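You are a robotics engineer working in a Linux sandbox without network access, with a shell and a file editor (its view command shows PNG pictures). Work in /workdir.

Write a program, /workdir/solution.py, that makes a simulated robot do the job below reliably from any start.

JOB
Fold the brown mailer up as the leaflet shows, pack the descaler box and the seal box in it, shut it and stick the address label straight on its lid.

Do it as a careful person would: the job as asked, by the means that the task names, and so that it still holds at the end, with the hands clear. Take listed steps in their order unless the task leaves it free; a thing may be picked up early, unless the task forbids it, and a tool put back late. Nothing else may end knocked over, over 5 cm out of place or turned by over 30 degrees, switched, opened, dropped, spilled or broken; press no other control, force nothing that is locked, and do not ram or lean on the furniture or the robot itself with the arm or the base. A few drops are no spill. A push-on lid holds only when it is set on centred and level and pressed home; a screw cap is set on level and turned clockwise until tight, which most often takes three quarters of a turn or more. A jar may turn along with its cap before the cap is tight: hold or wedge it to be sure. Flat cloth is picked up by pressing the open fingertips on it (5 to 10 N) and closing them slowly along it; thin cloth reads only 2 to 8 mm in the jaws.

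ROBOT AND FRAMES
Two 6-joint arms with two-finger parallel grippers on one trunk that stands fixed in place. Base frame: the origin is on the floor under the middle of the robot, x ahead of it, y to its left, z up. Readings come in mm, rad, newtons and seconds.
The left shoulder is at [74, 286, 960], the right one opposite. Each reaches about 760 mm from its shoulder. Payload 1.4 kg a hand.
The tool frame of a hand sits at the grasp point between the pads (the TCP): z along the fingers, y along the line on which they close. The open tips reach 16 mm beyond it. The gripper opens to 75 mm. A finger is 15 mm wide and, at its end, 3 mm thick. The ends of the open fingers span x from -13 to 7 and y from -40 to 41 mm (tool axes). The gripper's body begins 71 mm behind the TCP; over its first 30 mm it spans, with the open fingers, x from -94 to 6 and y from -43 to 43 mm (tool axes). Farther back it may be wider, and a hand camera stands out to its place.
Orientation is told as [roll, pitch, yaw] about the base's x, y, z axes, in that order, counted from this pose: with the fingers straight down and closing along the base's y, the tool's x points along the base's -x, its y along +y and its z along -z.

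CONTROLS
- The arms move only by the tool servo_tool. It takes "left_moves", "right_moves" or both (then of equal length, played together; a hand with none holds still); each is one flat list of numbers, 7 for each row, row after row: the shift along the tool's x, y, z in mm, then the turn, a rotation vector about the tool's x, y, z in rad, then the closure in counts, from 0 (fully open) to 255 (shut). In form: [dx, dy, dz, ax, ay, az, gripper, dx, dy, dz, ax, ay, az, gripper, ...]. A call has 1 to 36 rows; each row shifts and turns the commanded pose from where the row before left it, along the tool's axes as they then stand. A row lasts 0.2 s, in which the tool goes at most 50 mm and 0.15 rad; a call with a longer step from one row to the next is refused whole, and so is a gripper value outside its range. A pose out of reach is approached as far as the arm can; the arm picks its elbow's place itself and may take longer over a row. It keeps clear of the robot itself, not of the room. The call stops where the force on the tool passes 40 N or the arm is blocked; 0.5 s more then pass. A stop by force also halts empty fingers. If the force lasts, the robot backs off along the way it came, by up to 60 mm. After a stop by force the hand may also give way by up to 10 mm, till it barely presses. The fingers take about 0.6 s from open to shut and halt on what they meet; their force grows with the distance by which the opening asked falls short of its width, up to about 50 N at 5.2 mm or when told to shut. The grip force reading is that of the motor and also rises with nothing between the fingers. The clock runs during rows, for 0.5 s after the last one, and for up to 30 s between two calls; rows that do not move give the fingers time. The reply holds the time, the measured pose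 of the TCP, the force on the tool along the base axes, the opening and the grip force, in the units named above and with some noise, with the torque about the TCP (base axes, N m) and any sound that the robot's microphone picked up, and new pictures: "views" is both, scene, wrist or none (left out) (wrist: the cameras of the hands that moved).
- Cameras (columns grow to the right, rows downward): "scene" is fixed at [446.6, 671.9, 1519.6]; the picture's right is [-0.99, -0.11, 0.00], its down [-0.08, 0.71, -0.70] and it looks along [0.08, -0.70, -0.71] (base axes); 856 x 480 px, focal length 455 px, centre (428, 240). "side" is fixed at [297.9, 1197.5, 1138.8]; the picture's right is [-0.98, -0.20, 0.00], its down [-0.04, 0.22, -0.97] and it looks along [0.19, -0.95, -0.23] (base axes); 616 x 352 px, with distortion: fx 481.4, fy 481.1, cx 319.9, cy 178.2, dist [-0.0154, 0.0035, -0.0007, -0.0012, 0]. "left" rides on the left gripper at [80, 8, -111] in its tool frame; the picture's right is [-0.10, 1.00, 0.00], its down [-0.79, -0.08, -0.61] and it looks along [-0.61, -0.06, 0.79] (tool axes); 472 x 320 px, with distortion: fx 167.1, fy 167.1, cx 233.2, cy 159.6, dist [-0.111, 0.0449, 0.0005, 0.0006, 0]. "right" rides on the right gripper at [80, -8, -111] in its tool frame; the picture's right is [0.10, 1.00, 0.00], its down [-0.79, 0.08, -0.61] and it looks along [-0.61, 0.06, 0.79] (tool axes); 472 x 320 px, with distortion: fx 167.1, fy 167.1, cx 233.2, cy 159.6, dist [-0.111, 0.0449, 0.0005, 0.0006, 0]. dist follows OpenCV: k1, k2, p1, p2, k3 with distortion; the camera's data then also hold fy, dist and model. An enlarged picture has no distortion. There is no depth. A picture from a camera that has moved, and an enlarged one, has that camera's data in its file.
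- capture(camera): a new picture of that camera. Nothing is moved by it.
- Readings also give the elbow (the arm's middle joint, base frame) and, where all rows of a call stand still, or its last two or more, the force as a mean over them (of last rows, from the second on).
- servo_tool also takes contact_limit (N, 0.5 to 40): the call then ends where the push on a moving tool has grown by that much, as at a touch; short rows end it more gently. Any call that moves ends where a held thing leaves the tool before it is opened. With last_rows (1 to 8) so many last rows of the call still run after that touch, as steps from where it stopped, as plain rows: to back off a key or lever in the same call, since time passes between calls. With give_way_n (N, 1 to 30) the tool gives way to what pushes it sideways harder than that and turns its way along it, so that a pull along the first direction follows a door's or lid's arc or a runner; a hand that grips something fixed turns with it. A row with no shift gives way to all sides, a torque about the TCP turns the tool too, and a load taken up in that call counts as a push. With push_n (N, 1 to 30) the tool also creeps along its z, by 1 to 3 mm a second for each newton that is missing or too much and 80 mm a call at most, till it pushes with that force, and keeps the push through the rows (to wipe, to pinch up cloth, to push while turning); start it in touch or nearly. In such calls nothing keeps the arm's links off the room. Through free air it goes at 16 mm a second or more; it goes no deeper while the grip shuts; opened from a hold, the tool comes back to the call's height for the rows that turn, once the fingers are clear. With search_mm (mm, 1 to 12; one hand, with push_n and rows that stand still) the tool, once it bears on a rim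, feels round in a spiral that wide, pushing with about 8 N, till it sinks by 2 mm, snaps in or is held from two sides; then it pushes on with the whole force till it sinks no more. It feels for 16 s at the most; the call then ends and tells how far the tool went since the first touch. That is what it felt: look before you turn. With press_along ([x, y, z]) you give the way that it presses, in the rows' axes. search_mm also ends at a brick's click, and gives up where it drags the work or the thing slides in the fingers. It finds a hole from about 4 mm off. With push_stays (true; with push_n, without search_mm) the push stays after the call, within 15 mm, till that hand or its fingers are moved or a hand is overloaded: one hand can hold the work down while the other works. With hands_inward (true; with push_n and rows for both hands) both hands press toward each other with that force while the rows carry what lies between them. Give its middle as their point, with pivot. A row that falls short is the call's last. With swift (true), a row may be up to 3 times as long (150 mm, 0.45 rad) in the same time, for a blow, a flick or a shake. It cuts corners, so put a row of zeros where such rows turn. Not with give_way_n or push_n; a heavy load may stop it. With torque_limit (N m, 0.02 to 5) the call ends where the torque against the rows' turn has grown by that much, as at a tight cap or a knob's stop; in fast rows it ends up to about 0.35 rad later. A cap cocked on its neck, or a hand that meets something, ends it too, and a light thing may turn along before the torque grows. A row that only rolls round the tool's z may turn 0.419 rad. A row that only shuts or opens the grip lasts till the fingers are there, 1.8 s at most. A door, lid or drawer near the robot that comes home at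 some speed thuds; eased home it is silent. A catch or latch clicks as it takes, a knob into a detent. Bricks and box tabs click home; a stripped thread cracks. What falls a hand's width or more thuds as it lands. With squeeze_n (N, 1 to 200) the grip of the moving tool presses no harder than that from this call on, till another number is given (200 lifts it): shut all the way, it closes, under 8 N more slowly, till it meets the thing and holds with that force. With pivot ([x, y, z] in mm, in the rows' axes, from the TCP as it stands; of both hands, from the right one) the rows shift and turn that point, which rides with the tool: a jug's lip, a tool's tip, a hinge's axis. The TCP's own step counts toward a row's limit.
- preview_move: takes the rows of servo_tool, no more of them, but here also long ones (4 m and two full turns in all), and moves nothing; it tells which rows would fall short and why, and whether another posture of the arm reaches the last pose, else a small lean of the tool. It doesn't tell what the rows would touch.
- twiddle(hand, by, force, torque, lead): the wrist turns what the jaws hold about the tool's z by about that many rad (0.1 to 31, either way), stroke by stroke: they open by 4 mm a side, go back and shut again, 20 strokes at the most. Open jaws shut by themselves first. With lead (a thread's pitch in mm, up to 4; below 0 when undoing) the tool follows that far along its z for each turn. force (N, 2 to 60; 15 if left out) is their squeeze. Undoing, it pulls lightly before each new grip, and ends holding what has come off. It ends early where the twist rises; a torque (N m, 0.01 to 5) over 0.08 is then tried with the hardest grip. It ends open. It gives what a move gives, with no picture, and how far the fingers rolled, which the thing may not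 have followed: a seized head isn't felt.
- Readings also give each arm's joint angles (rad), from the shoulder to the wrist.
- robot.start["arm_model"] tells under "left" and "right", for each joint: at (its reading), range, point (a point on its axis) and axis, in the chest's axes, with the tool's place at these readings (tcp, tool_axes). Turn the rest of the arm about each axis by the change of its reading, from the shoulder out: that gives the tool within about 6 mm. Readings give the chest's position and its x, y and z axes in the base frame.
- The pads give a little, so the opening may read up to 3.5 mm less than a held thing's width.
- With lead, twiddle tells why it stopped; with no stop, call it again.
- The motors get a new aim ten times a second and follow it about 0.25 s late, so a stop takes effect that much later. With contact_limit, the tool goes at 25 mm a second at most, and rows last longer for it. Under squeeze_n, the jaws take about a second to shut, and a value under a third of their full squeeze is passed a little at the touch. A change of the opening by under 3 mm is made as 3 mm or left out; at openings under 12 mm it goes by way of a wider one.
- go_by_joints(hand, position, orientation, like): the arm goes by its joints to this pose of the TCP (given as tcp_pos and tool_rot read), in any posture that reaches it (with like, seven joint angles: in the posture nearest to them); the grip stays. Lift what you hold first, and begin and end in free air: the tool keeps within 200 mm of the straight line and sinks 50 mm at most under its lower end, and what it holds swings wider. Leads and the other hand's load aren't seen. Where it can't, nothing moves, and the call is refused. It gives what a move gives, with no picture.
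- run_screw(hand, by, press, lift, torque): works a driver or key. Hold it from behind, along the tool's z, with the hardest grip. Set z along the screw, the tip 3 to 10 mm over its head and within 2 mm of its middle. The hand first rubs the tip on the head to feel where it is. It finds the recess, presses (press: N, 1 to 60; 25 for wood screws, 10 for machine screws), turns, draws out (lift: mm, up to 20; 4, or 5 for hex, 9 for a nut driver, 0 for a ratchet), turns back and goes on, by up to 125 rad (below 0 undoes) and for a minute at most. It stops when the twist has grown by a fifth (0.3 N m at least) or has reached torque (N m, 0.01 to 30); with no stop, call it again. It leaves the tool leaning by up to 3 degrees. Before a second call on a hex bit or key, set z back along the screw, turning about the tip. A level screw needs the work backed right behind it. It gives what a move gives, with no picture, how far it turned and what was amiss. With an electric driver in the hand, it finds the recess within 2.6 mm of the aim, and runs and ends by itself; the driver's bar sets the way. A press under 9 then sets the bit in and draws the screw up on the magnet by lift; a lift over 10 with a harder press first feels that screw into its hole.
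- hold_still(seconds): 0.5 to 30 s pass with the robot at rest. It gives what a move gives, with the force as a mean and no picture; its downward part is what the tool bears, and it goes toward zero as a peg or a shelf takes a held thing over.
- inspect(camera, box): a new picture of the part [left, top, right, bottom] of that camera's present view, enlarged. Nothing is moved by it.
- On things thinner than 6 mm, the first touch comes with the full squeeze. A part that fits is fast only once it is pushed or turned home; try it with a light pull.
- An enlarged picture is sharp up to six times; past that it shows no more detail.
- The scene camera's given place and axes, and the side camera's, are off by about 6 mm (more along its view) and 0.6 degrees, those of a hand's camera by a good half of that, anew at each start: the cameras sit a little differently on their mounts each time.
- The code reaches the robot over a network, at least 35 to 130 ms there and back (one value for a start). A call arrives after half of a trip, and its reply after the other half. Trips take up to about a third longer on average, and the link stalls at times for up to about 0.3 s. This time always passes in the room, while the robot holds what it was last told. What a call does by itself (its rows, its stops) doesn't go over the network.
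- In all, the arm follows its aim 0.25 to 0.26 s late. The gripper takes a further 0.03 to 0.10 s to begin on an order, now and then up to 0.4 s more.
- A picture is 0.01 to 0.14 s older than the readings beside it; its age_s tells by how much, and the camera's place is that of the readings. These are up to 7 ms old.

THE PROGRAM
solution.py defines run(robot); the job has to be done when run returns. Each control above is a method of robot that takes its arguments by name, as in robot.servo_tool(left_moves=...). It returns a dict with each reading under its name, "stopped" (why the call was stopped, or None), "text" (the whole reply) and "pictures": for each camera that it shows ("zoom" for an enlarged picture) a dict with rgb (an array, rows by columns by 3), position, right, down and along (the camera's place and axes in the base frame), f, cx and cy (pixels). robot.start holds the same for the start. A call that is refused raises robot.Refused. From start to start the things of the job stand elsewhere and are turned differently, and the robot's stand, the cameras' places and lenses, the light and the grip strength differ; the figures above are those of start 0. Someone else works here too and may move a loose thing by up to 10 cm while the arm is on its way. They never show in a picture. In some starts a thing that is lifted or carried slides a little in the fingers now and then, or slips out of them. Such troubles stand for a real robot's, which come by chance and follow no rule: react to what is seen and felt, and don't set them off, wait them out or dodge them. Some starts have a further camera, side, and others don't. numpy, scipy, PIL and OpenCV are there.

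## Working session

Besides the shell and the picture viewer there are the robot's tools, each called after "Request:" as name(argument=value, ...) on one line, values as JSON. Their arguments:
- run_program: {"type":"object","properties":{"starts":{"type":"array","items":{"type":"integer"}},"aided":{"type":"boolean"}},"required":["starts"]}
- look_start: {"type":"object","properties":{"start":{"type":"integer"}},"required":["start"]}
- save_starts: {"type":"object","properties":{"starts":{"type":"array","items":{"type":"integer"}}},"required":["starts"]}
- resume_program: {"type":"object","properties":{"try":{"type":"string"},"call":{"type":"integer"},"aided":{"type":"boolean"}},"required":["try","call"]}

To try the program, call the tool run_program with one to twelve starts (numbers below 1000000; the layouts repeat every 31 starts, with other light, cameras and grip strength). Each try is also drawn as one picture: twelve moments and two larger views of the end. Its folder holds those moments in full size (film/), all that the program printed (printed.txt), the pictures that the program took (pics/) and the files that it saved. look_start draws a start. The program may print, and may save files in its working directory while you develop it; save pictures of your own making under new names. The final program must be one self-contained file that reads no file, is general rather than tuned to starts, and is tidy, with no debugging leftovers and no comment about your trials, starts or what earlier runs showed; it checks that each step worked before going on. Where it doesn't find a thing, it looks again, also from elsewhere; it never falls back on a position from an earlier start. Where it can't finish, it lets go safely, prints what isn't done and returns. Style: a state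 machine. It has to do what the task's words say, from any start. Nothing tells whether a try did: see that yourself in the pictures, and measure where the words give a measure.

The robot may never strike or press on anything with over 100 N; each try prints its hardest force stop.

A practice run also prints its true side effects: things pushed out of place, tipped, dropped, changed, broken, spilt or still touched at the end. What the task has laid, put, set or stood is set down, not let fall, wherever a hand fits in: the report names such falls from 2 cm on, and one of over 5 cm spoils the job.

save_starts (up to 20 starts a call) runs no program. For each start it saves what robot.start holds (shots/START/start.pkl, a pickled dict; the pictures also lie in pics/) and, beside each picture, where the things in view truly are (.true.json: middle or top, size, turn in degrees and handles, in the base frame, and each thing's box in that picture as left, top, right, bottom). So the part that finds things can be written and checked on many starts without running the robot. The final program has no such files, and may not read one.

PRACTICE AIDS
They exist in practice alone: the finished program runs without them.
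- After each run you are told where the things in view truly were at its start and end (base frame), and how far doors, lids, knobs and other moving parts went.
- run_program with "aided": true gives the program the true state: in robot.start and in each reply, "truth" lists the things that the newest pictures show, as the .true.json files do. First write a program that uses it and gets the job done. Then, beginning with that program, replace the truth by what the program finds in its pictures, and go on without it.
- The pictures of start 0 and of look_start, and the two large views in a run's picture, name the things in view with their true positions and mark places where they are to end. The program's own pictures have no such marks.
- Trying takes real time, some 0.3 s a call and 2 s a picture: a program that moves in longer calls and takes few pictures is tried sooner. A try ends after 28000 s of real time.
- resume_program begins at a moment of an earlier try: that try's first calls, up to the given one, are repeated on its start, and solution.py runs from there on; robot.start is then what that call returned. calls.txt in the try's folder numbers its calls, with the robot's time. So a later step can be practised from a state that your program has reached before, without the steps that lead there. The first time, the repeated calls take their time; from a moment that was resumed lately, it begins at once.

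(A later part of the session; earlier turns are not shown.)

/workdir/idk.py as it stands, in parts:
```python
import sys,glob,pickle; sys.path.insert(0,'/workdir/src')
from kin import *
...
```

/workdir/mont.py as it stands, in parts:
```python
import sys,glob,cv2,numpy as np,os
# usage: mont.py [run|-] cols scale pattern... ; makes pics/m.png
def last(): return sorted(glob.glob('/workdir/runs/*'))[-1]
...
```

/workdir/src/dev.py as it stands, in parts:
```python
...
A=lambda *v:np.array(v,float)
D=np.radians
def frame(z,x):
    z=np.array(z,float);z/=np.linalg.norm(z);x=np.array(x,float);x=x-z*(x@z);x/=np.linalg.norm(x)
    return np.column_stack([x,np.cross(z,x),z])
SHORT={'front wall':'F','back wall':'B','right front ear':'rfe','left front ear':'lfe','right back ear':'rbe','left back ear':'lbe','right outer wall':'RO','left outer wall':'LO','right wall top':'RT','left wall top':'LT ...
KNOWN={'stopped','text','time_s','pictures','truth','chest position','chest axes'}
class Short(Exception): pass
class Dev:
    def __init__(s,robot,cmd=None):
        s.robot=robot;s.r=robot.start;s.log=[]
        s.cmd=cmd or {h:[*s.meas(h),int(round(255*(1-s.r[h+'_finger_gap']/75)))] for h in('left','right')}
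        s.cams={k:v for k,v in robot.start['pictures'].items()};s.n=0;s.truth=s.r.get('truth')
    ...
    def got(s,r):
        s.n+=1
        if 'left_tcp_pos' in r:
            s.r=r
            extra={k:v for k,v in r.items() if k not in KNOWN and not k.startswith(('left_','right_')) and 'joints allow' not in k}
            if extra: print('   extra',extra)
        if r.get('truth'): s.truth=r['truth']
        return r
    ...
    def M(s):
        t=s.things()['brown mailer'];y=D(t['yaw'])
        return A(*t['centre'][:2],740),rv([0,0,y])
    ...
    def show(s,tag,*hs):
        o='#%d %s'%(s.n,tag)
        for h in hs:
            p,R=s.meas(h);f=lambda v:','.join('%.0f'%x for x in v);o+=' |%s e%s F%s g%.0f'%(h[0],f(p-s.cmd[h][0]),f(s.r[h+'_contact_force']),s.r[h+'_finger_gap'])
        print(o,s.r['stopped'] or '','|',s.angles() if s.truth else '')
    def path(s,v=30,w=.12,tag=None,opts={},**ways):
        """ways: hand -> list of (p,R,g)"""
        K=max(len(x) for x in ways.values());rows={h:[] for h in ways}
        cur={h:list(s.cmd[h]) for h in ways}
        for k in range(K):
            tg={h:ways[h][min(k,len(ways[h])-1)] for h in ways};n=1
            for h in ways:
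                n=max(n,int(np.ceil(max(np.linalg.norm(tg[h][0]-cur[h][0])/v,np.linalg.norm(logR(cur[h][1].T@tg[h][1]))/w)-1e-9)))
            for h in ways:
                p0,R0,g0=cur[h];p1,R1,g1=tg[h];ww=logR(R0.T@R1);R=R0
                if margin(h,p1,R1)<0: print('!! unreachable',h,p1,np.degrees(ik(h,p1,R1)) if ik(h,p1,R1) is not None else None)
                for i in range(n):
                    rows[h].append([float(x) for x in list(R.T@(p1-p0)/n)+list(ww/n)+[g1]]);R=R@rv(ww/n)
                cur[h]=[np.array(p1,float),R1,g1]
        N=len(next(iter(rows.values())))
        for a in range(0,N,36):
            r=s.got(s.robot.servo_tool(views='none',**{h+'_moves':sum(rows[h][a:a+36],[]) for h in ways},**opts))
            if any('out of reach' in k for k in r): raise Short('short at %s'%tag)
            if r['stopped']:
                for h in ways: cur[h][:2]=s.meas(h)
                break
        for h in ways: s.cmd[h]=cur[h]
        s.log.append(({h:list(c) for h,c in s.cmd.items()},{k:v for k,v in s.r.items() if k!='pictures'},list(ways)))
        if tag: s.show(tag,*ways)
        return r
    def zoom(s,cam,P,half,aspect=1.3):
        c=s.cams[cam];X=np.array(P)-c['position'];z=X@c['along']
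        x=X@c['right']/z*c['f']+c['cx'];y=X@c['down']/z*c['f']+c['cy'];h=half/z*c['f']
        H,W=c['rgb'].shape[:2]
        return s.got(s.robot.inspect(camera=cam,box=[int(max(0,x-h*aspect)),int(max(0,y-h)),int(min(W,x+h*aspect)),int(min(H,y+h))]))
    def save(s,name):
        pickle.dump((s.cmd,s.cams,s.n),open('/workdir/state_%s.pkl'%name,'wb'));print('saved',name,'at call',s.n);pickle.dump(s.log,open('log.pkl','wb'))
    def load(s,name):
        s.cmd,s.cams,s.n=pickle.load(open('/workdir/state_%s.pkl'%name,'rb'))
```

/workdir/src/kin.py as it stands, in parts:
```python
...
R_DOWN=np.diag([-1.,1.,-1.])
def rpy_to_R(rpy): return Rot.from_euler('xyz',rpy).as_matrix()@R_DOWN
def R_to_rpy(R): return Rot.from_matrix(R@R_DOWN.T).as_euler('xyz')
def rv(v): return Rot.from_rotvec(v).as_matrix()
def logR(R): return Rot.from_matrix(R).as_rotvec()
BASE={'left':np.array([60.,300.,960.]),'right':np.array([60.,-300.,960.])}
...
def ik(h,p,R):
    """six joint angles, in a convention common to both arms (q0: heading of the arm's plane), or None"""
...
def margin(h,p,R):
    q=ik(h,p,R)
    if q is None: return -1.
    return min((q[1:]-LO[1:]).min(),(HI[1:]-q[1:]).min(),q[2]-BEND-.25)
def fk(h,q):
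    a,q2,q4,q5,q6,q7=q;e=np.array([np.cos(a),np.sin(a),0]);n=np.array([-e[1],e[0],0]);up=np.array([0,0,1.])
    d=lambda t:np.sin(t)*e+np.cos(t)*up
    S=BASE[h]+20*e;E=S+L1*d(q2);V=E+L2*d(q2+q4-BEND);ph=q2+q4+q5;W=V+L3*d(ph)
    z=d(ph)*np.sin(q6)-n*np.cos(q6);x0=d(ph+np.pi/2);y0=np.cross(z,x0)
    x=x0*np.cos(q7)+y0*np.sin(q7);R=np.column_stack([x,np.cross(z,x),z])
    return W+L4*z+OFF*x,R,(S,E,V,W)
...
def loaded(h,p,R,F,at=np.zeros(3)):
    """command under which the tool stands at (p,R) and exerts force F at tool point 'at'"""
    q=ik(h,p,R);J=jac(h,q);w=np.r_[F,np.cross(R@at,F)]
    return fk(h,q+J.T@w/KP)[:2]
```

```bash
cd /workdir; cat > rect.py <<'EOF'
import sys,json; sys.path.insert(0,'/workdir/src')
from kin import *
import cv2
def rect(f,O,ex,ey,xr,yr,S=3,step=20):
    p=json.load(open(f+'.json'));im=cv2.imread(f+'.png')
    u,v=np.meshgrid(np.arange(*xr,1/S),np.arange(*yr,1/S))
    X=O+u[...,None]*ex+v[...,None]*ey-p['position']
    z=X@p['along'];mx=X@p['right']/z*p['f']+p['cx'];my=X@p['down']/z*p['f']+p['cy']
    o=cv2.remap(im,mx.astype('f'),my.astype('f'),cv2.INTER_CUBIC)
    o=(255*(o/255.)**.6).astype(np.uint8)
    for k in range(-400,400,step):
        if xr[0]<k<xr[1]: x=int((k-xr[0])*S);o[::4,x]=(0,0,255);cv2.putText(o,str(k),(x-12,12),0,.4,(255,255,0))
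        if yr[0]<k<yr[1]: y=int((k-yr[0])*S);o[y,::4]=(0,0,255);cv2.putText(o,str(k),(2,y),0,.4,(255,255,0))
    return o
if __name__=='__main__':
    p=np.array([301.0,597.3,915.5]);R=rpy_to_R([-0.007,0.002,-0.201])
    a=rect('runs/006_start0/pics/028_zoom',p+R@[0,40,0],R[:,0],R[:,2],(-130,120),(-200,40))
    p=np.array([300.1,598.7,915.5]);R=rpy_to_R([0.002,0.01,1.365])
    b=rect('runs/006_start0/pics/031_zoom',p+R@[0,0,0],R[:,1],R[:,2],(-130,120),(-200,40))
    cv2.imwrite('pics/m.png',np.hstack([a,b]))
EOF
python3 rect.py
```

```text
(no output)
```

View /workdir/pics/m.png

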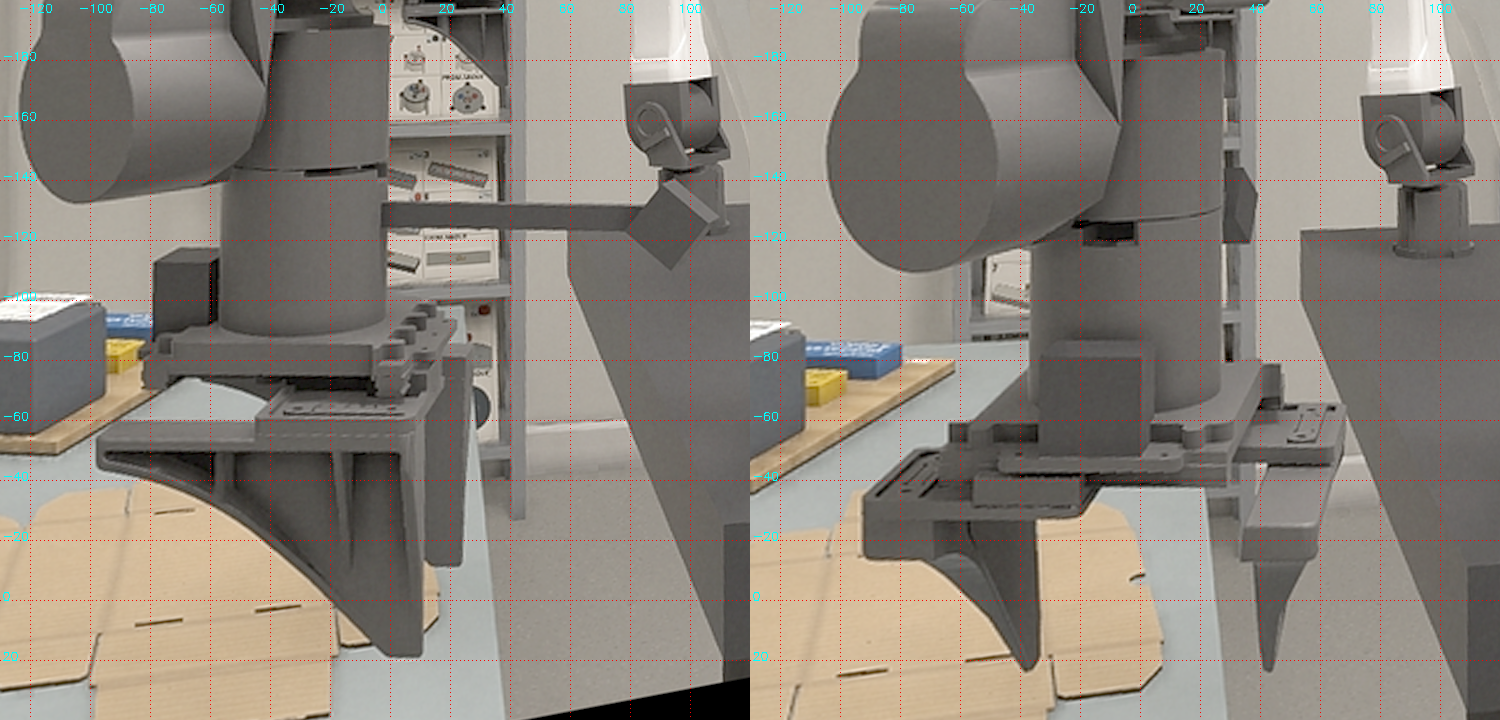

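```bash
cd /workdir
cat >> src/kin.py <<'EOF'
def spheres(h,p,R,gap=75.):
    """centres and radii that cover an arm"""
    q=ik(h,p,R);_,_,(S,E,V,W)=fk(h,q);ph=q[1]+q[2]+q[3];e=np.array([np.cos(q[0]),np.sin(q[0]),0])
    x0=np.cos(ph)*e-np.sin(ph)*np.array([0,0,1.]);out=[]
    def rod(a,b,r,n): out.extend(np.r_[a+(b-a)*t,r] for t in np.linspace(0,1,n))
    T=lambda *v:p+R@np.array(v,float)
    rod(S,E,42,7);rod(E,V,40,8);rod(V,W,34,3);rod(W-25*x0,W-60*x0,32,2);rod(V-25*x0,V-55*x0,28,2)
    rod(T(-43,0,-180),T(-43,0,-100),30,4);rod(T(0,0,-118),T(70,0,-118),12,4);rod(T(87,0,-118),T(87,0,-118),22,1)
    for y in(-28,0,28): rod(T(-82,y,-78),T(-8,y,-78),17,4)
    for s in(-1,1):
        y=s*gap/2
        rod(T(-88,y+s*13,-58),T(-6,y+s*13,-58),15,5);rod(T(-50,y+s*9,-40),T(-4,y+s*9,-36),12,3);rod(T(-22,y+s*6,-16),T(-2,y+s*6,-16),10,2);rod(T(-6,y+s*3,-2),T(0,y+s,10),8,2)
    return np.array(out)
def apart(a,b): return (np.linalg.norm(a[:,None,:3]-b[None,:,:3],axis=2)-a[:,None,3]-b[None,:,3]).min()
EOF
cat > solution.py <<'EOF'
import sys,re; sys.path.insert(0,'/workdir/src')
from dev import *
def run(robot):
    d=Dev(robot);rng=np.random.default_rng(1);out=[]
    def probe(h,p,R):
        p0,R0,_=d.cmd[h];ww=logR(R0.T@R);n=34;rows=[];Rk=R0;ps=[]
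        for i in range(n):
            rows+=[float(x) for x in list(Rk.T@(p-p0)/n)+list(ww/n)+[0]];Rk=Rk@rv(ww/n);ps.append((p0+(p-p0)*(i+1)/n,Rk))
        if min(margin(h,*x) for x in ps)<.03: return False
        t=robot.preview_move(**{h+'_moves':rows})['text'];out.append((h,ps,t,{k:list(v) for k,v in d.cmd.items()}));return True
    d.path(left=[(A(330,250,830),R_DOWN,0)],right=[(A(400,-50,830),rpy_to_R([0,0,.5]),0)])
    n=0
    while n<45:
        n+=probe('left',A(rng.uniform(50,230),rng.uniform(0,600),rng.uniform(740,830)),rpy_to_R([rng.uniform(-.8,.8),rng.uniform(-1,.2),rng.uniform(-1.5,1.5)]))
    for rp in ([0,0,.5],[.6,-.3,1.8],[.5,0,-.8]):
        d.path(right=[(A(400,-30,830),rpy_to_R(rp),0)]);n=0
        while n<25:
            n+=probe('left',A(rng.uniform(340,460),rng.uniform(-50,0),rng.uniform(790,870)),rpy_to_R([rng.uniform(-.7,.2),rng.uniform(-.5,.3),rng.uniform(-2.2,1.5)]))
    pickle.dump(out,open('probe.pkl','wb'))
EOF
```

```text
(no output)
```

Request:
run_program(starts=[0])

```text
start 0: the program crashed; ended at 17 s after 73 calls; force stops 0; side effects: none; picture: runs/013_start0/film.png
truly, at the start (base frame, mm): brown mailer middle [424.0, 115.0, 741.0], turned -84.0 degrees; descaler box middle [561.0, -416.0, 762.0], turned -17.0 degrees; brown mailer inside top [428.0, 115.0, 743.0], turned -84.0 degrees; seal box middle [586.0, -335.0, 761.0], turned -17.0 degrees; address label middle [616.0, -241.0, 827.0], turned -17.0 degrees; brown mailer right front ear middle [345.0, -16.0, 741.0], turned to -0.0 degrees (shut 90.0, open 0.0); brown mailer front wall middle [332.0, 106.0, 741.0], turned to 0.0 degrees (shut 90.0, open 0.0); brown mailer right outer wall middle [437.0, -15.0, 741.0], turned to 0.0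 degrees (shut 90.0, open 0.0); brown mailer right wall top middle [440.0, -49.0, 741.0], turned to 0.0 degrees (shut 90.0, open 0.0); brown mailer left front ear middle [321.0, 228.0, 741.0], turned to -0.0 degrees (shut 90.0, open 0.0); brown mailer right inner wall middle [443.0, -84.0, 741.0], turned to 0.0 degrees (shut 90.0, open 0.0); brown mailer left outer wall middle [412.0, 244.0, 741.0], turned to 0.0 degrees (shut 90.0, open 0.0); brown mailer right back ear middle [527.0, 2.0, 741.0], turned to 0.0 degrees (shut 90.0, open 0.0); brown mailer back wall middle [517.0, 124.0, 741.0], turned to -0.0 degrees (shut 90.0, open 0.0); brown mailer left wall top middle [408.0, 279.0, 741.0], turned to 0.0 degrees (shut 90.0, open 0.0); brown mailer left inner wall middle [405.0, 313.0, 741.0], turned to 0.0 degrees (shut 90.0, open 0.0)
truly, at the end (base frame, mm): brown mailer middle [424.0, 115.0, 741.0], turned -84.0 degrees; descaler box middle [561.0, -416.0, 762.0], turned -17.0 degrees; brown mailer inside top [428.0, 115.0, 743.0], turned -84.0 degrees; seal box middle [586.0, -335.0, 761.0], turned -17.0 degrees; address label middle [616.0, -241.0, 827.0], turned -17.0 degrees; brown mailer right outer wall middle [437.0, -15.0, 741.0], turned to 0.0 degrees (shut 90.0, open 0.0); brown mailer right wall top middle [440.0, -49.0, 741.0], turned to 0.0 degrees (shut 90.0, open 0.0); brown mailer left front ear middle [321.0, 228.0, 741.0], turned to -0.0 degrees (shut 90.0, open 0.0); brown mailer right inner wall middle [443.0, -84.0, 741.0], turned to 0.0 degrees (shut 90.0, open 0.0); brown mailer right front ear middle [345.0, -16.0, 741.0], turned to -0.0 degrees (shut 90.0, open 0.0); brown mailer left outer wall middle [412.0, 244.0, 741.0], turned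 to 0.0 degrees (shut 90.0, open 0.0); brown mailer left wall top middle [408.0, 279.0, 741.0], turned to 0.0 degrees (shut 90.0, open 0.0); brown mailer left inner wall middle [405.0, 313.0, 741.0], turned to 0.0 degrees (shut 90.0, open 0.0); brown mailer right back ear middle [527.0, 2.0, 741.0], turned to 0.0 degrees (shut 90.0, open 0.0); brown mailer front wall middle [332.0, 106.0, 741.0], turned to 0.0 degrees (shut 90.0, open 0.0); brown mailer left back ear middle [504.0, 245.0, 741.0], turned to 0.0 degrees (shut 90.0, open 0.0)
truly, parts that move: brown mailer right front ear turns from 90 (shut) to 0 (open) degrees: -0 at the start, -0 to -0 on the way, -0 at the end; brown mailer front wall turns from 90 (shut) to 0 (open) degrees: 0 at the start, 0 to 0 on the way, 0 at the end; brown mailer right outer wall turns from 90 (shut) to 0 (open) degrees: 0 at the start, 0 to 0 on the way, 0 at the end; brown mailer right wall top turns from 90 (shut) to 0 (open) degrees: 0 at the start, 0 to 0 on the way, 0 at the end; brown mailer left front ear turns from 90 (shut) to 0 (open) degrees: -0 at the start, -0 to -0 on the way, -0 at the end; brown mailer right inner wall turns from 90 (shut) to 0 (open) degrees: 0 at the start, 0 to 0 on the way, 0 at the end; brown mailer left outer wall turns from 90 (shut) to 0 (open) degrees: 0 at the start, 0 to 0 on the way, 0 at the end; brown mailer right back ear turns from 90 (shut) to 0 (open) degrees: 0 at the start, 0 to 0 on the way, 0 at the end
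!! unreachable right [400. -30. 830.] None
   extra {'right hand out of reach, approached as far as the arm can': 'row 9 (row 9: joint 4 at its end (1 is at the shoulder); short by 2.0 mm and 0.105 rad)'}
Traceback (most recent call last):
  File "solution.py", line 16, in run
    d.path(right=[(A(400,-30,830),rpy_to_R(rp),0)]);n=0
    ~~~~~~^^^^^^^^^^^^^^^^^^^^^^^^^^^^^^^^^^^^^^^^^
  File "/workdir/src/dev.py", line 57, in path
    if any('out of reach' in k for k in r): raise Short('short at %s'%tag)
                                            ^^^^^^^^^^^^^^^^^^^^^^^^^^^^^^
dev.Short: short at None
```

```bash
cd /workdir; cat > an_probe.py <<'EOF'
import sys,glob,pickle,re; sys.path.insert(0,'/workdir/src')
from kin import *
np.set_printoptions(precision=0,suppress=True,linewidth=200)
out=pickle.load(open(sorted(glob.glob('runs/*/probe.pkl'))[-1],'rb'))
print(out[0][2][:300]);oth=[];free=[];body=[]
for h,ps,t,cmd in out:
    m=re.search(r'\(row (\d+): ([^;]*)',t)
    b=spheres('right',*cmd['right'][:2])
    if not m:
        free.append(min(apart(spheres(h,*x),b) for x in ps));body.append((0,spheres(h,*ps[-1])));continue
    k=int(m.group(1))-1;a=spheres(h,*ps[k])
    if 'other' in m.group(2):
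        dd=np.linalg.norm(a[:,None,:3]-b[None,:,:3],axis=2)-a[:,None,3]-b[None,:,3];i,j=np.unravel_index(dd.argmin(),dd.shape)
        oth.append('%.0f(%d,%d)'%(dd.min(),i,j))
    elif 'body' in m.group(2): body.append((1,a))
    else: print(m.group(2))
print('other',' '.join(oth));print('free',np.sort(free)[:10])
best=[]
for X in range(100,200,5):
  for Z0 in range(780,900,10):
    for Z1 in range(Z0+10,920,10):
        def dist(a):
            a=a[5:];dx=np.maximum(a[:,0]-X,0);dz=np.maximum(np.maximum(Z0-a[:,2],a[:,2]-Z1),0);return (np.hypot(dx,dz)-a[:,3]).min()
        v=np.array([dist(a) for k,a in body if k]);best.append((v.std(),X,Z0,Z1,v.mean()))
print(sorted(best)[:4],sum(k for k,a in body))
EOF
python3 an_probe.py
```

```text
Traceback (most recent call last):
  File "/workdir/an_probe.py", line 4, in <module>
    out=pickle.load(open(sorted(glob.glob('runs/*/probe.pkl'))[-1],'rb'))
                         ~~~~~~~~~~~~~~~~~~~~~~~~~~~~~~~~~~~~~^^^^
IndexError: list index out of range
```

```bash
cd /workdir; cat > mock.py <<'EOF'
"""dry run: python3 mock.py START [state]; checks reach and clearance of commanded poses"""
import sys,glob,json,pickle,runpy,os; sys.path.insert(0,'/workdir/src')
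from kin import *
import dev
class Mock:
    class Refused(Exception): pass
    def __init__(s,n,state=None):
        s.start=pickle.load(open(f'/workdir/shots/{n}/start.pkl','rb'));th={}
        for f in glob.glob(f'/workdir/shots/{n}/pics/*.true.json'):
            for t in json.load(open(f))['things']: th[t['name']]=t
        s.start['truth']=list(th.values());s.r=dict(s.start);s.k=0
        s.c={h:[np.array(s.r[h+'_tcp_pos']),rpy_to_R(s.r[h+'_tool_rot']),0] for h in BASE}
        if state: s.c=pickle.load(open(f'/workdir/state_{state}.pkl','rb'))[0]
    def out(s):
        for h,c in s.c.items(): s.r[h+'_tcp_pos']=list(c[0]);s.r[h+'_tool_rot']=list(R_to_rpy(c[1]));s.r[h+'_finger_gap']=75*(1-c[2]/255)
        return dict(s.r)
    def servo_tool(s,left_moves=None,right_moves=None,**k):
        s.k+=1;mv={h:np.reshape(m,(-1,7)) for h,m in(('left',left_moves),('right',right_moves)) if m is not None};w={}
        for i in range(len(next(iter(mv.values())))):
            for h,m in mv.items():
                c=s.c[h];c[0]=c[0]+c[1]@m[i,:3];c[1]=c[1]@rv(m[i,3:6]);c[2]=m[i,6]
                if margin(h,c[0],c[1])<0: q=ik(h,c[0],c[1]);w[h+' reach']=None if q is None else np.degrees(q).round()
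            if all(ik(h,*s.c[h][:2]) is not None for h in BASE):
                sp={h:spheres(h,*s.c[h][:2],75*(1-s.c[h][2]/255)) for h in BASE};g=apart(sp['left'],sp['right'])
                if g<ARM_GAP: w['arms']=min(w.get('arms',99),round(g))
                for h in mv:
                    g=body_gap(sp[h])
                    if g<0: w[h+' body']=min(w.get(h+' body',99),round(g))
        if w: print('MOCK call',s.k,w,file=sys.stderr)
        return s.out()
    def preview_move(s,**k): return {'text':''}
    def __getattr__(s,n): return lambda **k:s.out()
if __name__=='__main__':
    dev.Dev.save=lambda s,n:None
    os.makedirs('/tmp/mock',exist_ok=True);os.chdir('/tmp/mock');sys.stdout=open('out.txt','w')
    runpy.run_path('/workdir/solution.py')['run'](Mock(*sys.argv[1:]));print('mock done',file=sys.stderr)
EOF
cat >> src/kin.py <<'EOF'
ARM_GAP=15
def body_gap(a):
    a=a[5:];dx=np.maximum(a[:,0]-145,0);dz=np.maximum(np.maximum(820-a[:,2],a[:,2]-870),0);return (np.hypot(dx,dz)-a[:,3]).min()
EOF
sed -i 's/\[.6,-.3,1.8\]/[.3,-.4,1.8]/; s/A(400,-30,830)/A(370,-40,830)/' solution.py; python3 mock.py 0
```

```text
mock done
```

Request:
run_program(starts=[0])

```text
start 0: the program ran to its end; ended at 29 s after 124 calls; force stops 0; side effects: none; picture: runs/014_start0/film.png
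truly, at the start (base frame, mm): brown mailer middle [424.0, 115.0, 741.0], turned -84.0 degrees; descaler box middle [561.0, -416.0, 762.0], turned -17.0 degrees; brown mailer inside top [428.0, 115.0, 743.0], turned -84.0 degrees; seal box middle [586.0, -335.0, 761.0], turned -17.0 degrees; address label middle [616.0, -241.0, 827.0], turned -17.0 degrees; brown mailer right front ear middle [345.0, -16.0, 741.0], turned to -0.0 degrees (shut 90.0, open 0.0); brown mailer front wall middle [332.0, 106.0, 741.0], turned to 0.0 degrees (shut 90.0, open 0.0); brown mailer right outer wall middle [437.0, -15.0, 741.0], turned to 0.0 degrees (shut 90.0, open 0.0); brown mailer right wall top middle [440.0, -49.0, 741.0], turned to 0.0 degrees (shut 90.0, open 0.0); brown mailer left front ear middle [321.0, 228.0, 741.0], turned to -0.0 degrees (shut 90.0, open 0.0); brown mailer right inner wall middle [443.0, -84.0, 741.0], turned to 0.0 degrees (shut 90.0, open 0.0); brown mailer left outer wall middle [412.0, 244.0, 741.0], turned to 0.0 degrees (shut 90.0, open 0.0); brown mailer right back ear middle [527.0, 2.0, 741.0], turned to 0.0 degrees (shut 90.0, open 0.0); brown mailer back wall middle [517.0, 124.0, 741.0], turned to -0.0 degrees (shut 90.0, open 0.0); brown mailer left wall top middle [408.0, 279.0, 741.0], turned to 0.0 degrees (shut 90.0, open 0.0); brown mailer left inner wall middle [405.0, 313.0, 741.0], turned to 0.0 degrees (shut 90.0, open 0.0)
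truly, at the end (base frame, mm): brown mailer middle [424.0, 115.0, 741.0], turned -84.0 degrees; descaler box middle [561.0, -416.0, 762.0], turned -17.0 degrees; brown mailer inside top [428.0, 115.0, 743.0], turned -84.0 degrees; seal box middle [586.0, -335.0, 761.0], turned -17.0 degrees; address label middle [616.0, -241.0, 827.0], turned -17.0 degrees; brown mailer right front ear middle [345.0, -16.0, 741.0], turned to -0.0 degrees (shut 90.0, open 0.0); brown mailer left front ear middle [321.0, 228.0, 741.0], turned to -0.0 degrees (shut 90.0, open 0.0); brown mailer right wall top middle [440.0, -49.0, 741.0], turned to 0.0 degrees (shut 90.0, open 0.0); brown mailer right outer wall middle [437.0, -15.0, 741.0], turned to 0.0 degrees (shut 90.0, open 0.0); brown mailer right inner wall middle [443.0, -84.0, 741.0], turned to 0.0 degrees (shut 90.0, open 0.0); brown mailer left outer wall middle [412.0, 244.0, 741.0], turned to 0.0 degrees (shut 90.0, open 0.0); brown mailer left wall top middle [408.0, 279.0, 741.0], turned to 0.0 degrees (shut 90.0, open 0.0); brown mailer left inner wall middle [405.0, 313.0, 741.0], turned to 0.0 degrees (shut 90.0, open 0.0); brown mailer front wall middle [332.0, 106.0, 741.0], turned to 0.0 degrees (shut 90.0, open 0.0); brown mailer right back ear middle [527.0, 2.0, 741.0], turned to 0.0 degrees (shut 90.0, open 0.0); brown mailer left back ear middle [504.0, 245.0, 741.0], turned to 0.0 degrees (shut 90.0, open 0.0)
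truly, parts that move: brown mailer right front ear turns from 90 (shut) to 0 (open) degrees: -0 at the start, -0 to -0 on the way, -0 at the end; brown mailer front wall turns from 90 (shut) to 0 (open) degrees: 0 at the start, 0 to 0 on the way, 0 at the end; brown mailer right outer wall turns from 90 (shut) to 0 (open) degrees: 0 at the start, 0 to 0 on the way, 0 at the end; brown mailer right wall top turns from 90 (shut) to 0 (open) degrees: 0 at the start, 0 to 0 on the way, 0 at the end; brown mailer left front ear turns from 90 (shut) to 0 (open) degrees: -0 at the start, -0 to -0 on the way, -0 at the end; brown mailer right inner wall turns from 90 (shut) to 0 (open) degrees: 0 at the start, 0 to 0 on the way, 0 at the end; brown mailer left outer wall turns from 90 (shut) to 0 (open) degrees: 0 at the start, 0 to 0 on the way, 0 at the end; brown mailer right back ear turns from 90 (shut) to 0 (open) degrees: 0 at the start, 0 to 0 on the way, 0 at the end
```

```bash
cd /workdir; python3 an_probe.py
```

```text
left hand would fall short: row 30, 31, 32, 33, 34 (row 30: the arm would meet the robot's body; short by 4.0 mm and 0.017 rad; no clear posture reaches the last pose from here; it does with the tool turned by [0.0, 0.192, -0.175] rad about the base axes)
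other 2(19,30) -21(50,57) -6(43,41) -23(49,56) 5(43,41) -21(46,55) -15(48,55) -19(48,56) -5(43,56) -16(50,35) -20(51,57) -15(44,55) 13(45,55) 3(19,19) -0(43,56) -14(49,55) -4(47,58) -24(47,40) 4(19,19) 5(47,58) -29(44,39) 10(46,55) -17(34,55) -27(31,35) -24(34,31) -21(44,43) -22(44,32) -14(54,47) -23(35,43) -25(55,43) -20(43,25) -19(31,43) -24(47,25) -24(30,55) -27(35,31) -21(46,32) -27(25,31) -16(44,44) -24(32,43) -28(35,31) -15(38,43) -15(44,31) -22(48,33) -24(44,57) -24(35,59) -26(32,59) -25(43,25) -15(45,63) -17(35,62) -33(25,59) -14(39,62) -16(50,58)
free [-40. -36. -34. -27. -26. -26. -26. -25. -24. -23.]
[(np.float64(2.8026027245695992), 195, 780, 900, np.float64(-20.093142127527297)), (np.float64(2.8026027245695992), 195, 790, 900, np.float64(-20.093142127527297)), (np.float64(2.8026027245695992), 195, 800, 900, np.float64(-20.093142127527297)), (np.float64(2.8026027245695992), 195, 810, 900, np.float64(-20.093142127527297))] 34
```

```bash
cd /workdir; sed -i 's/a\[:,0\]-145/a[:,0]-178/; s/820-a\[:,2\],a\[:,2\]-870/800-a[:,2],a[:,2]-900/; s/^ARM_GAP=15/ARM_GAP=5/' src/kin.py
cat > solution.py <<'EOF'
import sys; sys.path.insert(0,'/workdir/src')
from dev import *
def run(robot):
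    d=Dev(robot);O,M=d.M();W=lambda *p:O+M@A(*p);U,V,Z=M.T
    Rr=frame(-Z+.6*A(.5,.8,0),A(-.8,.5,0))
    tip=A(0,0,16)
    def L(v,z,F=A(0,0,0),t=12,g=0,u=-70):
        t=D(t);Rl=frame(V*np.sin(t)-Z*np.cos(t),-U)
        lo=A(0,(37.5 if g==0 else 0)*np.sign(-Rl[2,1]),16)
        return (*loaded('left',W(u,v,z)-Rl@lo,Rl,F,lo),g)
    Rp=lambda z,f=0:(*loaded('right',W(120,30,z)-Rr@tip,Rr,-Z*f,tip),255)
    d.path(left=[(A(300,250,900),d.cmd['left'][1],0),L(-135,90),L(-135,30)],right=[(A(380,-250,900),Rr,255)])
    d.path(right=[Rp(60),Rp(20),Rp(8),Rp(8,14)],tag='above')
    d.path(left=[L(-135,-3)],v=10,tag='down')
    d.path(left=[L(-123,-3,V*6)],v=5,tag='push')
    for a0 in (0,15,30,45):
        d.path(left=[L(-61.5-61.5*np.cos(D(a)),61.5*np.sin(D(a)),6*(V*np.cos(D(a))-Z*np.sin(D(a))),t=12+a*.3) for a in range(a0+5,a0+16,5)],v=3,tag='a%d'%(a0+15))
    d.got(robot.capture(camera='left'))
    d.path(left=[L(-125,75,t=25)],v=10,tag='rel')
    d.path(left=[L(-140,60,t=20,g=255),L(-135,8,t=20,g=255)],v=10,tag='under')
    def arc(a,r=48): return L(-61.5-r*np.cos(D(a))-4*np.sin(D(a)),1.5+r*np.sin(D(a))-4*np.cos(D(a)),t=min(20+(a-20)*.4,55),g=255)
    a0=20
    for a in (70,90,110,130,150):
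        d.path(left=[arc(x) for x in np.arange(a0,a+1,5)],v=10,tag='arc%d'%a)
        if a in(90,130): d.zoom('side',W(0,-60,50),100)
        a0=max(15,a-60)
        d.path(left=[arc(x) for x in np.arange(a,a0-1,-5)],v=10,tag='  back')
    d.got(robot.hold_still(seconds=20));d.show('20s')
    d.save('b')
EOF
python3 mock.py 0
```

```text
mock done
```

Request:
run_program(starts=[0], aided=true)

```text
start 0: the program ran to its end; ended at 82 s after 24 calls; force stops 0; side effects: sp box right side is still touched; picture: runs/015_start0/film.png
truly, at the start (base frame, mm): brown mailer middle [424.0, 115.0, 741.0], turned -84.0 degrees; descaler box middle [561.0, -416.0, 762.0], turned -17.0 degrees; brown mailer inside top [428.0, 115.0, 743.0], turned -84.0 degrees; seal box middle [586.0, -335.0, 761.0], turned -17.0 degrees; address label middle [616.0, -241.0, 827.0], turned -17.0 degrees; brown mailer right front ear middle [345.0, -16.0, 741.0], turned to -0.0 degrees (shut 90.0, open 0.0); brown mailer front wall middle [332.0, 106.0, 741.0], turned to 0.0 degrees (shut 90.0, open 0.0); brown mailer right outer wall middle [437.0, -15.0, 741.0], turned to 0.0 degrees (shut 90.0, open 0.0); brown mailer right wall top middle [440.0, -49.0, 741.0], turned to 0.0 degrees (shut 90.0, open 0.0); brown mailer left front ear middle [321.0, 228.0, 741.0], turned to -0.0 degrees (shut 90.0, open 0.0); brown mailer right inner wall middle [443.0, -84.0, 741.0], turned to 0.0 degrees (shut 90.0, open 0.0); brown mailer left outer wall middle [412.0, 244.0, 741.0], turned to 0.0 degrees (shut 90.0, open 0.0); brown mailer right back ear middle [527.0, 2.0, 741.0], turned to 0.0 degrees (shut 90.0, open 0.0); brown mailer back wall middle [517.0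, 124.0, 741.0], turned to -0.0 degrees (shut 90.0, open 0.0); brown mailer left wall top middle [408.0, 279.0, 741.0], turned to 0.0 degrees (shut 90.0, open 0.0); brown mailer left inner wall middle [405.0, 313.0, 741.0], turned to 0.0 degrees (shut 90.0, open 0.0)
truly, at the end (base frame, mm): brown mailer middle [435.0, 117.0, 742.0], turned -89.0 degrees; descaler box middle [561.0, -416.0, 762.0], turned -17.0 degrees; brown mailer inside top [439.0, 117.0, 743.0], turned -89.0 degrees; seal box middle [586.0, -335.0, 761.0], turned -17.0 degrees; address label middle [616.0, -241.0, 827.0], turned -17.0 degrees; brown mailer right outer wall middle [438.0, -13.0, 741.0], turned to -0.0 degrees (shut 90.0, open 0.0); brown mailer right wall top middle [438.0, -47.0, 741.0], turned to 0.1 degrees (shut 90.0, open 0.0); brown mailer right back ear middle [529.0, -3.0, 742.0], turned to 0.0 degrees (shut 90.0, open 0.0); brown mailer right inner wall middle [439.0, -82.0, 742.0], turned to -0.0 degrees (shut 90.0, open 0.0); brown mailer left front ear middle [341.0, 238.0, 742.0], turned to 0.0 degrees (shut 90.0, open 0.0); brown mailer front wall middle [342.0, 115.0, 742.0], turned to -0.0 degrees (shut 90.0, open 0.0); brown mailer right front ear middle [346.0, -7.0, 742.0], turned to 0.0 degrees (shut 90.0, open 0.0); brown mailer left outer wall middle [432.0, 247.0, 742.0], turned to -0.0 degrees (shut 90.0, open 0.0); brown mailer back wall middle [528.0, 119.0, 742.0], turned to 0.0 degrees (shut 90.0, open 0.0); brown mailer left wall top middle [432.0, 282.0, 742.0], turned to 0.0 degrees (shut 90.0, open 0.0); brown mailer right lid wing middle [623.0, 11.0, 742.0], turned to 0.0 degrees (shut 90.0, open 0.0)
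truly, parts that move: brown mailer right front ear turns from 90 (shut) to 0 (open) degrees: -0 at the start, -0 to -0 on the way, 0 at the end; brown mailer front wall turns from 90 (shut) to 0 (open) degrees: 0 at the start, 0 to 0 on the way, -0 at the end; brown mailer right outer wall turns from 90 (shut) to 0 (open) degrees: 0 at the start, 0 to 0 on the way, -0 at the end; brown mailer right wall top turns from 90 (shut) to 0 (open) degrees: 0 at the start, 0 to 0.1 on the way, 0.1 at the end; brown mailer left front ear turns from 90 (shut) to 0 (open) degrees: -0 at the start, -0 to -0 on the way, 0 at the end; brown mailer right inner wall turns from 90 (shut) to 0 (open) degrees: 0 at the start, 0 to 0 on the way, -0 at the end; brown mailer left outer wall turns from 90 (shut) to 0 (open) degrees: 0 at the start, 0 to 0 on the way, -0 at the end; brown mailer right back ear turns from 90 (shut) to 0 (open) degrees: 0 at the start, 0 to 0 on the way, 0 at the end
#2 above |r e49,41,62 F0,-0,16 g0  | 424,115,742 y-84 t0 
#3 down |l e2,-2,3 F-2,0,7 g75  | 424,115,742 y-84 t0 
#4 push |l e-2,1,-1 F-1,1,1 g75  | 435,117,742 y-89 t0 
#5 a15 |l e2,-0,-0 F1,0,-0 g75  | 435,117,742 y-89 t0 
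#6 a30 |l e1,0,-1 F2,-1,-2 g75  | 435,117,742 y-89 t0 
#7 a45 |l e0,1,-3 F0,-1,-1 g75  | 435,117,742 y-89 t0 
#8 a60 |l e1,-0,-1 F1,-1,1 g75  | 435,117,742 y-89 t0 
#10 rel |l e2,1,-3 F1,0,-1 g75  | 435,117,742 y-89 t0 
#11 under |l e2,-1,0 F-0,-1,1 g0  | 435,117,742 y-89 t0 
#12 arc70 |l e1,-2,1 F-0,-0,1 g0  | 435,117,742 y-89 t0 
#13   back |l e1,-0,0 F-1,-0,1 g0  | 435,117,742 y-89 t0 
#14 arc90 |l e1,0,-0 F1,0,2 g0  | 435,117,742 y-89 t0 
#16   back |l e2,1,1 F-1,1,0 g0  | 435,117,742 y-89 t0 
#17 arc110 |l e-0,-2,-0 F-2,0,0 g0  | 435,117,742 y-89 t0 
#18   back |l e0,-0,-0 F-0,2,-1 g0  | 435,117,742 y-89 t0 
#19 arc130 |l e1,0,0 F0,0,1 g0  | 435,117,742 y-89 t0 
#21   back |l e2,2,-1 F-0,-0,-1 g0  | 435,117,742 y-89 t0 
#22 arc150 |l e1,1,1 F1,-0,1 g0  | 435,117,742 y-89 t0 
#23   back |l e1,3,-1 F1,-0,-1 g0  | 435,117,742 y-89 t0 
#24 20s  | 435,117,742 y-89 t0 
saved b at call 24
```

```bash
cd /workdir; cat > solution.py <<'EOF'
import sys; sys.path.insert(0,'/workdir/src')
from dev import *
def run(robot):
    d=Dev(robot);O,M=d.M();W=lambda *p:O+M@A(*p);U,V,Z=M.T
    v0=-90
    def RL(t): t=D(t);return frame(U*np.sin(t)-Z*np.cos(t),-V)
    def G(gap): return int(round(255*(1-gap/75)))
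    def L(u,z,F=A(0,0,0),t=12,g=0,y=37.5):
        Rl=RL(t);lo=A(0,y,16)
        return (*loaded('left',W(u,v0,z)-Rl@lo,Rl,F,lo),g)
    d.path(left=[(A(300,250,900),d.cmd['left'][1],0),L(-165,60),L(-165,20),L(-165,-3)],tag='down')
    d.path(left=[L(-147,-3)],v=5,tag='nudge');O,M=d.M()
    d.path(left=[L(-78,0,t=2.5,y=-37.5),L(-78,0,-Z*10,t=2.5,y=-37.5)],v=5,tag='press')
    d.path(left=[L(-78,0,-Z*10,t=2.5,y=-37.5,g=255)],opts=dict(squeeze_n=5),tag='squeeze')
    for a in (10,20,30,40,50):
        gap=d.r['left_finger_gap']
        d.path(left=[L(-78,0,-Z*10,t=2.5-a,y=-gap/2,g=255)],w=.04,tag='a%d'%a)
    d.got(robot.capture(camera='left'))
    d.path(left=[L(-78,0,t=-47,y=-gap/2,g=0)],tag='open')
    d.path(left=[L(-78,70,t=-30,y=-gap/2,g=0)],tag='up',opts=dict(squeeze_n=200))
    O,M=d.M()
    Rr=frame(-Z+.6*A(.5,.8,0),A(-.8,.5,0));tip=A(0,0,16)
    Rp=lambda z,f=0:(*loaded('right',W(10,v0,z)-Rr@tip,Rr,-Z*f,tip),255)
    d.path(left=[L(-170,70,t=30,g=255,y=0),L(-170,8,t=45,g=255,y=0)],right=[(A(380,-250,900),Rr,255),Rp(60),Rp(20),Rp(8),Rp(8,14)],tag='pin')
    def arc(a,r=42): return L(-95-r*np.cos(D(a))-4*np.sin(D(a)),1.5+r*np.sin(D(a))-4*np.cos(D(a)),t=50,g=255,y=0)
    a0=20
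    for a in (70,90,110,130,150):
        d.path(left=[arc(x) for x in np.arange(a0,a+1,5)],v=10,tag='arc%d'%a)
        a0=max(15,a-60)
        d.path(left=[arc(x) for x in np.arange(a,a0-1,-5)],v=10,tag='  back')
    d.got(robot.hold_still(seconds=20));d.show('20s')
    d.save('b')
EOF
python3 mock.py 0
```

```text
MOCK call 12 {'right body': 0}
mock done
```

Request:
run_program(starts=[0], aided=true)

```text
start 0: the program ran to its end; ended at 85 s after 24 calls; force stops 0; side effects: sp box front is still touched; picture: runs/016_start0/film.png
truly, at the start (base frame, mm): brown mailer middle [424.0, 115.0, 741.0], turned -84.0 degrees; descaler box middle [561.0, -416.0, 762.0], turned -17.0 degrees; brown mailer inside top [428.0, 115.0, 743.0], turned -84.0 degrees; seal box middle [586.0, -335.0, 761.0], turned -17.0 degrees; address label middle [616.0, -241.0, 827.0], turned -17.0 degrees; brown mailer right front ear middle [345.0, -16.0, 741.0], turned to -0.0 degrees (shut 90.0, open 0.0); brown mailer front wall middle [332.0, 106.0, 741.0], turned to 0.0 degrees (shut 90.0, open 0.0); brown mailer right outer wall middle [437.0, -15.0, 741.0], turned to 0.0 degrees (shut 90.0, open 0.0); brown mailer right wall top middle [440.0, -49.0, 741.0], turned to 0.0 degrees (shut 90.0, open 0.0); brown mailer left front ear middle [321.0, 228.0, 741.0], turned to -0.0 degrees (shut 90.0, open 0.0); brown mailer right inner wall middle [443.0, -84.0, 741.0], turned to 0.0 degrees (shut 90.0, open 0.0); brown mailer left outer wall middle [412.0, 244.0, 741.0], turned to 0.0 degrees (shut 90.0, open 0.0); brown mailer right back ear middle [527.0, 2.0, 741.0], turned to 0.0 degrees (shut 90.0, open 0.0); brown mailer back wall middle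 [517.0, 124.0, 741.0], turned to -0.0 degrees (shut 90.0, open 0.0); brown mailer left wall top middle [408.0, 279.0, 741.0], turned to 0.0 degrees (shut 90.0, open 0.0); brown mailer left inner wall middle [405.0, 313.0, 741.0], turned to 0.0 degrees (shut 90.0, open 0.0)
truly, at the end (base frame, mm): brown mailer middle [425.0, 105.0, 742.0], turned -82.0 degrees; descaler box middle [561.0, -416.0, 762.0], turned -17.0 degrees; brown mailer inside top [429.0, 105.0, 743.0], turned -82.0 degrees; seal box middle [586.0, -335.0, 761.0], turned -17.0 degrees; address label middle [616.0, -241.0, 827.0], turned -17.0 degrees; brown mailer front wall middle [334.0, 92.0, 741.0], turned to -0.0 degrees (shut 90.0, open 0.0); brown mailer left front ear middle [318.0, 214.0, 744.0], turned to 4.7 degrees (shut 90.0, open 0.0); brown mailer right front ear middle [351.0, -29.0, 742.0], turned to 0.0 degrees (shut 90.0, open 0.0); brown mailer left outer wall middle [408.0, 234.0, 742.0], turned to 0.0 degrees (shut 90.0, open 0.0); brown mailer left wall top middle [403.0, 268.0, 742.0], turned to -0.0 degrees (shut 90.0, open 0.0); brown mailer left inner wall middle [399.0, 302.0, 742.0], turned to -0.0 degrees (shut 90.0, open 0.0); brown mailer right outer wall middle [443.0, -24.0, 742.0], turned to 0.0 degrees (shut 90.0, open 0.0); brown mailer right wall top middle [447.0, -59.0, 742.0], turned to 0.0 degrees (shut 90.0, open 0.0); brown mailer back wall middle [518.0, 117.0, 742.0], turned to -0.0 degrees (shut 90.0, open 0.0); brown mailer left back ear middle [500.0, 238.0, 742.0], turned to 0.0 degrees (shut 90.0, open 0.0); brown mailer right inner wall middle [452.0, -93.0, 742.0], turned to 0.0 degrees (shut 90.0, open 0.0)
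truly, parts that move: brown mailer right front ear turns from 90 (shut) to 0 (open) degrees: -0 at the start, -0 to -0 on the way, 0 at the end; brown mailer front wall turns from 90 (shut) to 0 (open) degrees: 0 at the start, 0 to 0 on the way, -0 at the end; brown mailer right outer wall turns from 90 (shut) to 0 (open) degrees: 0 at the start, 0 to 0 on the way, 0 at the end; brown mailer right wall top turns from 90 (shut) to 0 (open) degrees: 0 at the start, 0 to 0 on the way, 0 at the end; brown mailer left front ear turns from 90 (shut) to 0 (open) degrees: -0 at the start, -0 to 12.9 on the way, 4.7 at the end; brown mailer right inner wall turns from 90 (shut) to 0 (open) degrees: 0 at the start, 0 to 0 on the way, 0 at the end; brown mailer left outer wall turns from 90 (shut) to 0 (open) degrees: 0 at the start, 0 to 0 on the way, 0 at the end; brown mailer right back ear turns from 90 (shut) to 0 (open) degrees: 0 at the start, 0 to 0 on the way, 0 at the end
#1 down |l e0,2,3 F0,1,0 g75  | 424,115,741 y-84 t0 
#2 nudge |l e-2,14,1 F-2,2,3 g75  | 424,115,741 y-84 t0 
#3 press |l e4,-5,15 F-1,1,14 g75  | 424,115,742 y-84 t0 
#4 squeeze |l e4,-7,15 F-0,1,14 g66  | 424,115,742 y-85 t0 
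#5 a10 |l e1,2,16 F-1,3,11 g66  | 424,115,742 y-85 t0 lfe=12
#6 a20 |l e-2,5,17 F-2,1,5 g50  | 425,114,742 y-84 t0 lfe=5
#7 a30 |l e-6,12,19 F1,1,6 g26  | 424,115,742 y-85 t0 lfe=5
#8 a40 |l e-10,21,25 F-0,3,7 g0  | 424,116,742 y-85 t0 lfe=5
#9 a50 |l e-12,34,43 F-1,4,10 g0  | 424,116,742 y-85 t0 lfe=5
#11 open |l e-2,29,37 F2,2,7 g74  | 424,113,742 y-84 t0 lfe=5
#12 up |l e2,-1,-3 F2,-0,0 g75  | 425,105,742 y-82 t0 lfe=5
#13 pin |l e-1,-1,1 F-0,-1,-0 g0 |r e41,60,61 F-0,0,16 g0  | 425,105,742 y-82 t0 lfe=5
#14 arc70 |l e-0,1,-2 F-0,1,-2 g0  | 425,105,742 y-82 t0 lfe=4
#15   back |l e-1,-1,2 F0,-1,0 g0  | 425,105,742 y-82 t0 lfe=4
#16 arc90 |l e-2,1,-2 F1,1,-2 g0  | 425,105,742 y-82 t0 lfe=4
#17   back |l e-1,-1,2 F0,-0,1 g0  | 425,105,742 y-82 t0 lfe=4
#18 arc110 |l e0,1,-1 F0,1,-0 g0  | 425,105,742 y-82 t0 lfe=4
#19   back |l e2,-0,1 F0,-1,1 g0  | 425,105,742 y-82 t0 lfe=4
#20 arc130 |l e2,1,1 F0,0,0 g0  | 425,105,742 y-82 t0 lfe=4
#21   back |l e1,-1,-0 F-0,-1,0 g0  | 425,105,742 y-82 t0 lfe=4
#22 arc150 |l e2,0,2 F-0,0,1 g0  | 425,105,742 y-82 t0 lfe=4
#23   back |l e-1,0,-1 F0,-1,1 g0  | 425,105,742 y-82 t0 lfe=4
#24 20s  | 425,105,742 y-82 t0 lfe=4
saved b at call 24
```

```bash
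cd /workdir; python3 - <<'EOF'
s=open('src/dev.py').read()
a=s.index("    def save(s,name):")
s=s[:a]+'''    def save(s,name=None):
        pickle.dump((s.states,s.cams),open('states.pkl','wb'));pickle.dump(s.log,open('log.pkl','wb'))
    def load(s,run,call):
        import glob
        st,s.cams=pickle.load(open(glob.glob('/workdir/runs/%s*/states.pkl'%run)[0],'rb'));s.n=call
        s.cmd=st[max(k for k in st if k<=call)];s.states={k:v for k,v in st.items() if k<=call}
def experiment(f):
    def run(robot):
        d=Dev(robot)
        try: f(d,robot)
        except Short as e: print(e)
        finally: d.save()
    return run
'''
s=s.replace("s.log=[]","s.log=[];s.states={}")
s=s.replace("        s.log.append(","        s.states[s.n]={h:list(c) for h,c in s.cmd.items()}\n        s.log.append(")
open('src/dev.py','w').write(s)
s=open('mock.py').read()
s=s.replace("state=None):","run=None,call=0):").replace("if state: s.c=pickle.load(open(f'/workdir/state_{state}.pkl','rb'))[0]","if run: st=pickle.load(open(glob.glob(f'/workdir/runs/{run}*/states.pkl')[0],'rb'))[0];s.c=st[max(k for k in st if k<=int(call))];s.start=s.out()").replace("lambda s,n:None","lambda s:None")
open('mock.py','w').write(s)
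s=open('solution.py').read()
s=s.replace("def run(robot):\n    d=Dev(robot);","@experiment\ndef run(d,robot):\n    ").replace("    d.save('b')\n","")
s=s.replace("for a in (10,20,30,40,50):","for a in (18,):").replace("t=-47","t=-16").replace("t=-30","t=-16").replace("w=.04","w=.1")
s=s.replace("left=[L(-170,70,t=30,g=255,y=0),L(-170,8,t=45,g=255,y=0)]","left=[L(-170,70,t=30),L(-170,10,t=45),L(-168,1,t=45)]")
s=s.replace("    def arc(","    d.path(left=[L(-140,1,t=45)],v=5,tag='under')\n    d.path(left=[L(-135,12,t=45),L(-127,25,t=45)],v=5,tag='lift')\n    d.path(left=[L(-170,25,t=45),L(-170,10,t=45,g=255,y=0),L(-160,8,t=45,g=255,y=0)],v=10,tag='out')\n    def arc(")
s=s.replace("a0=20","a0=10").replace("a-60","a-45")
open('solution.py','w').write(s)
EOF
python3 mock.py 0
```

```text
MOCK call 8 {'right body': 0}
mock done
```

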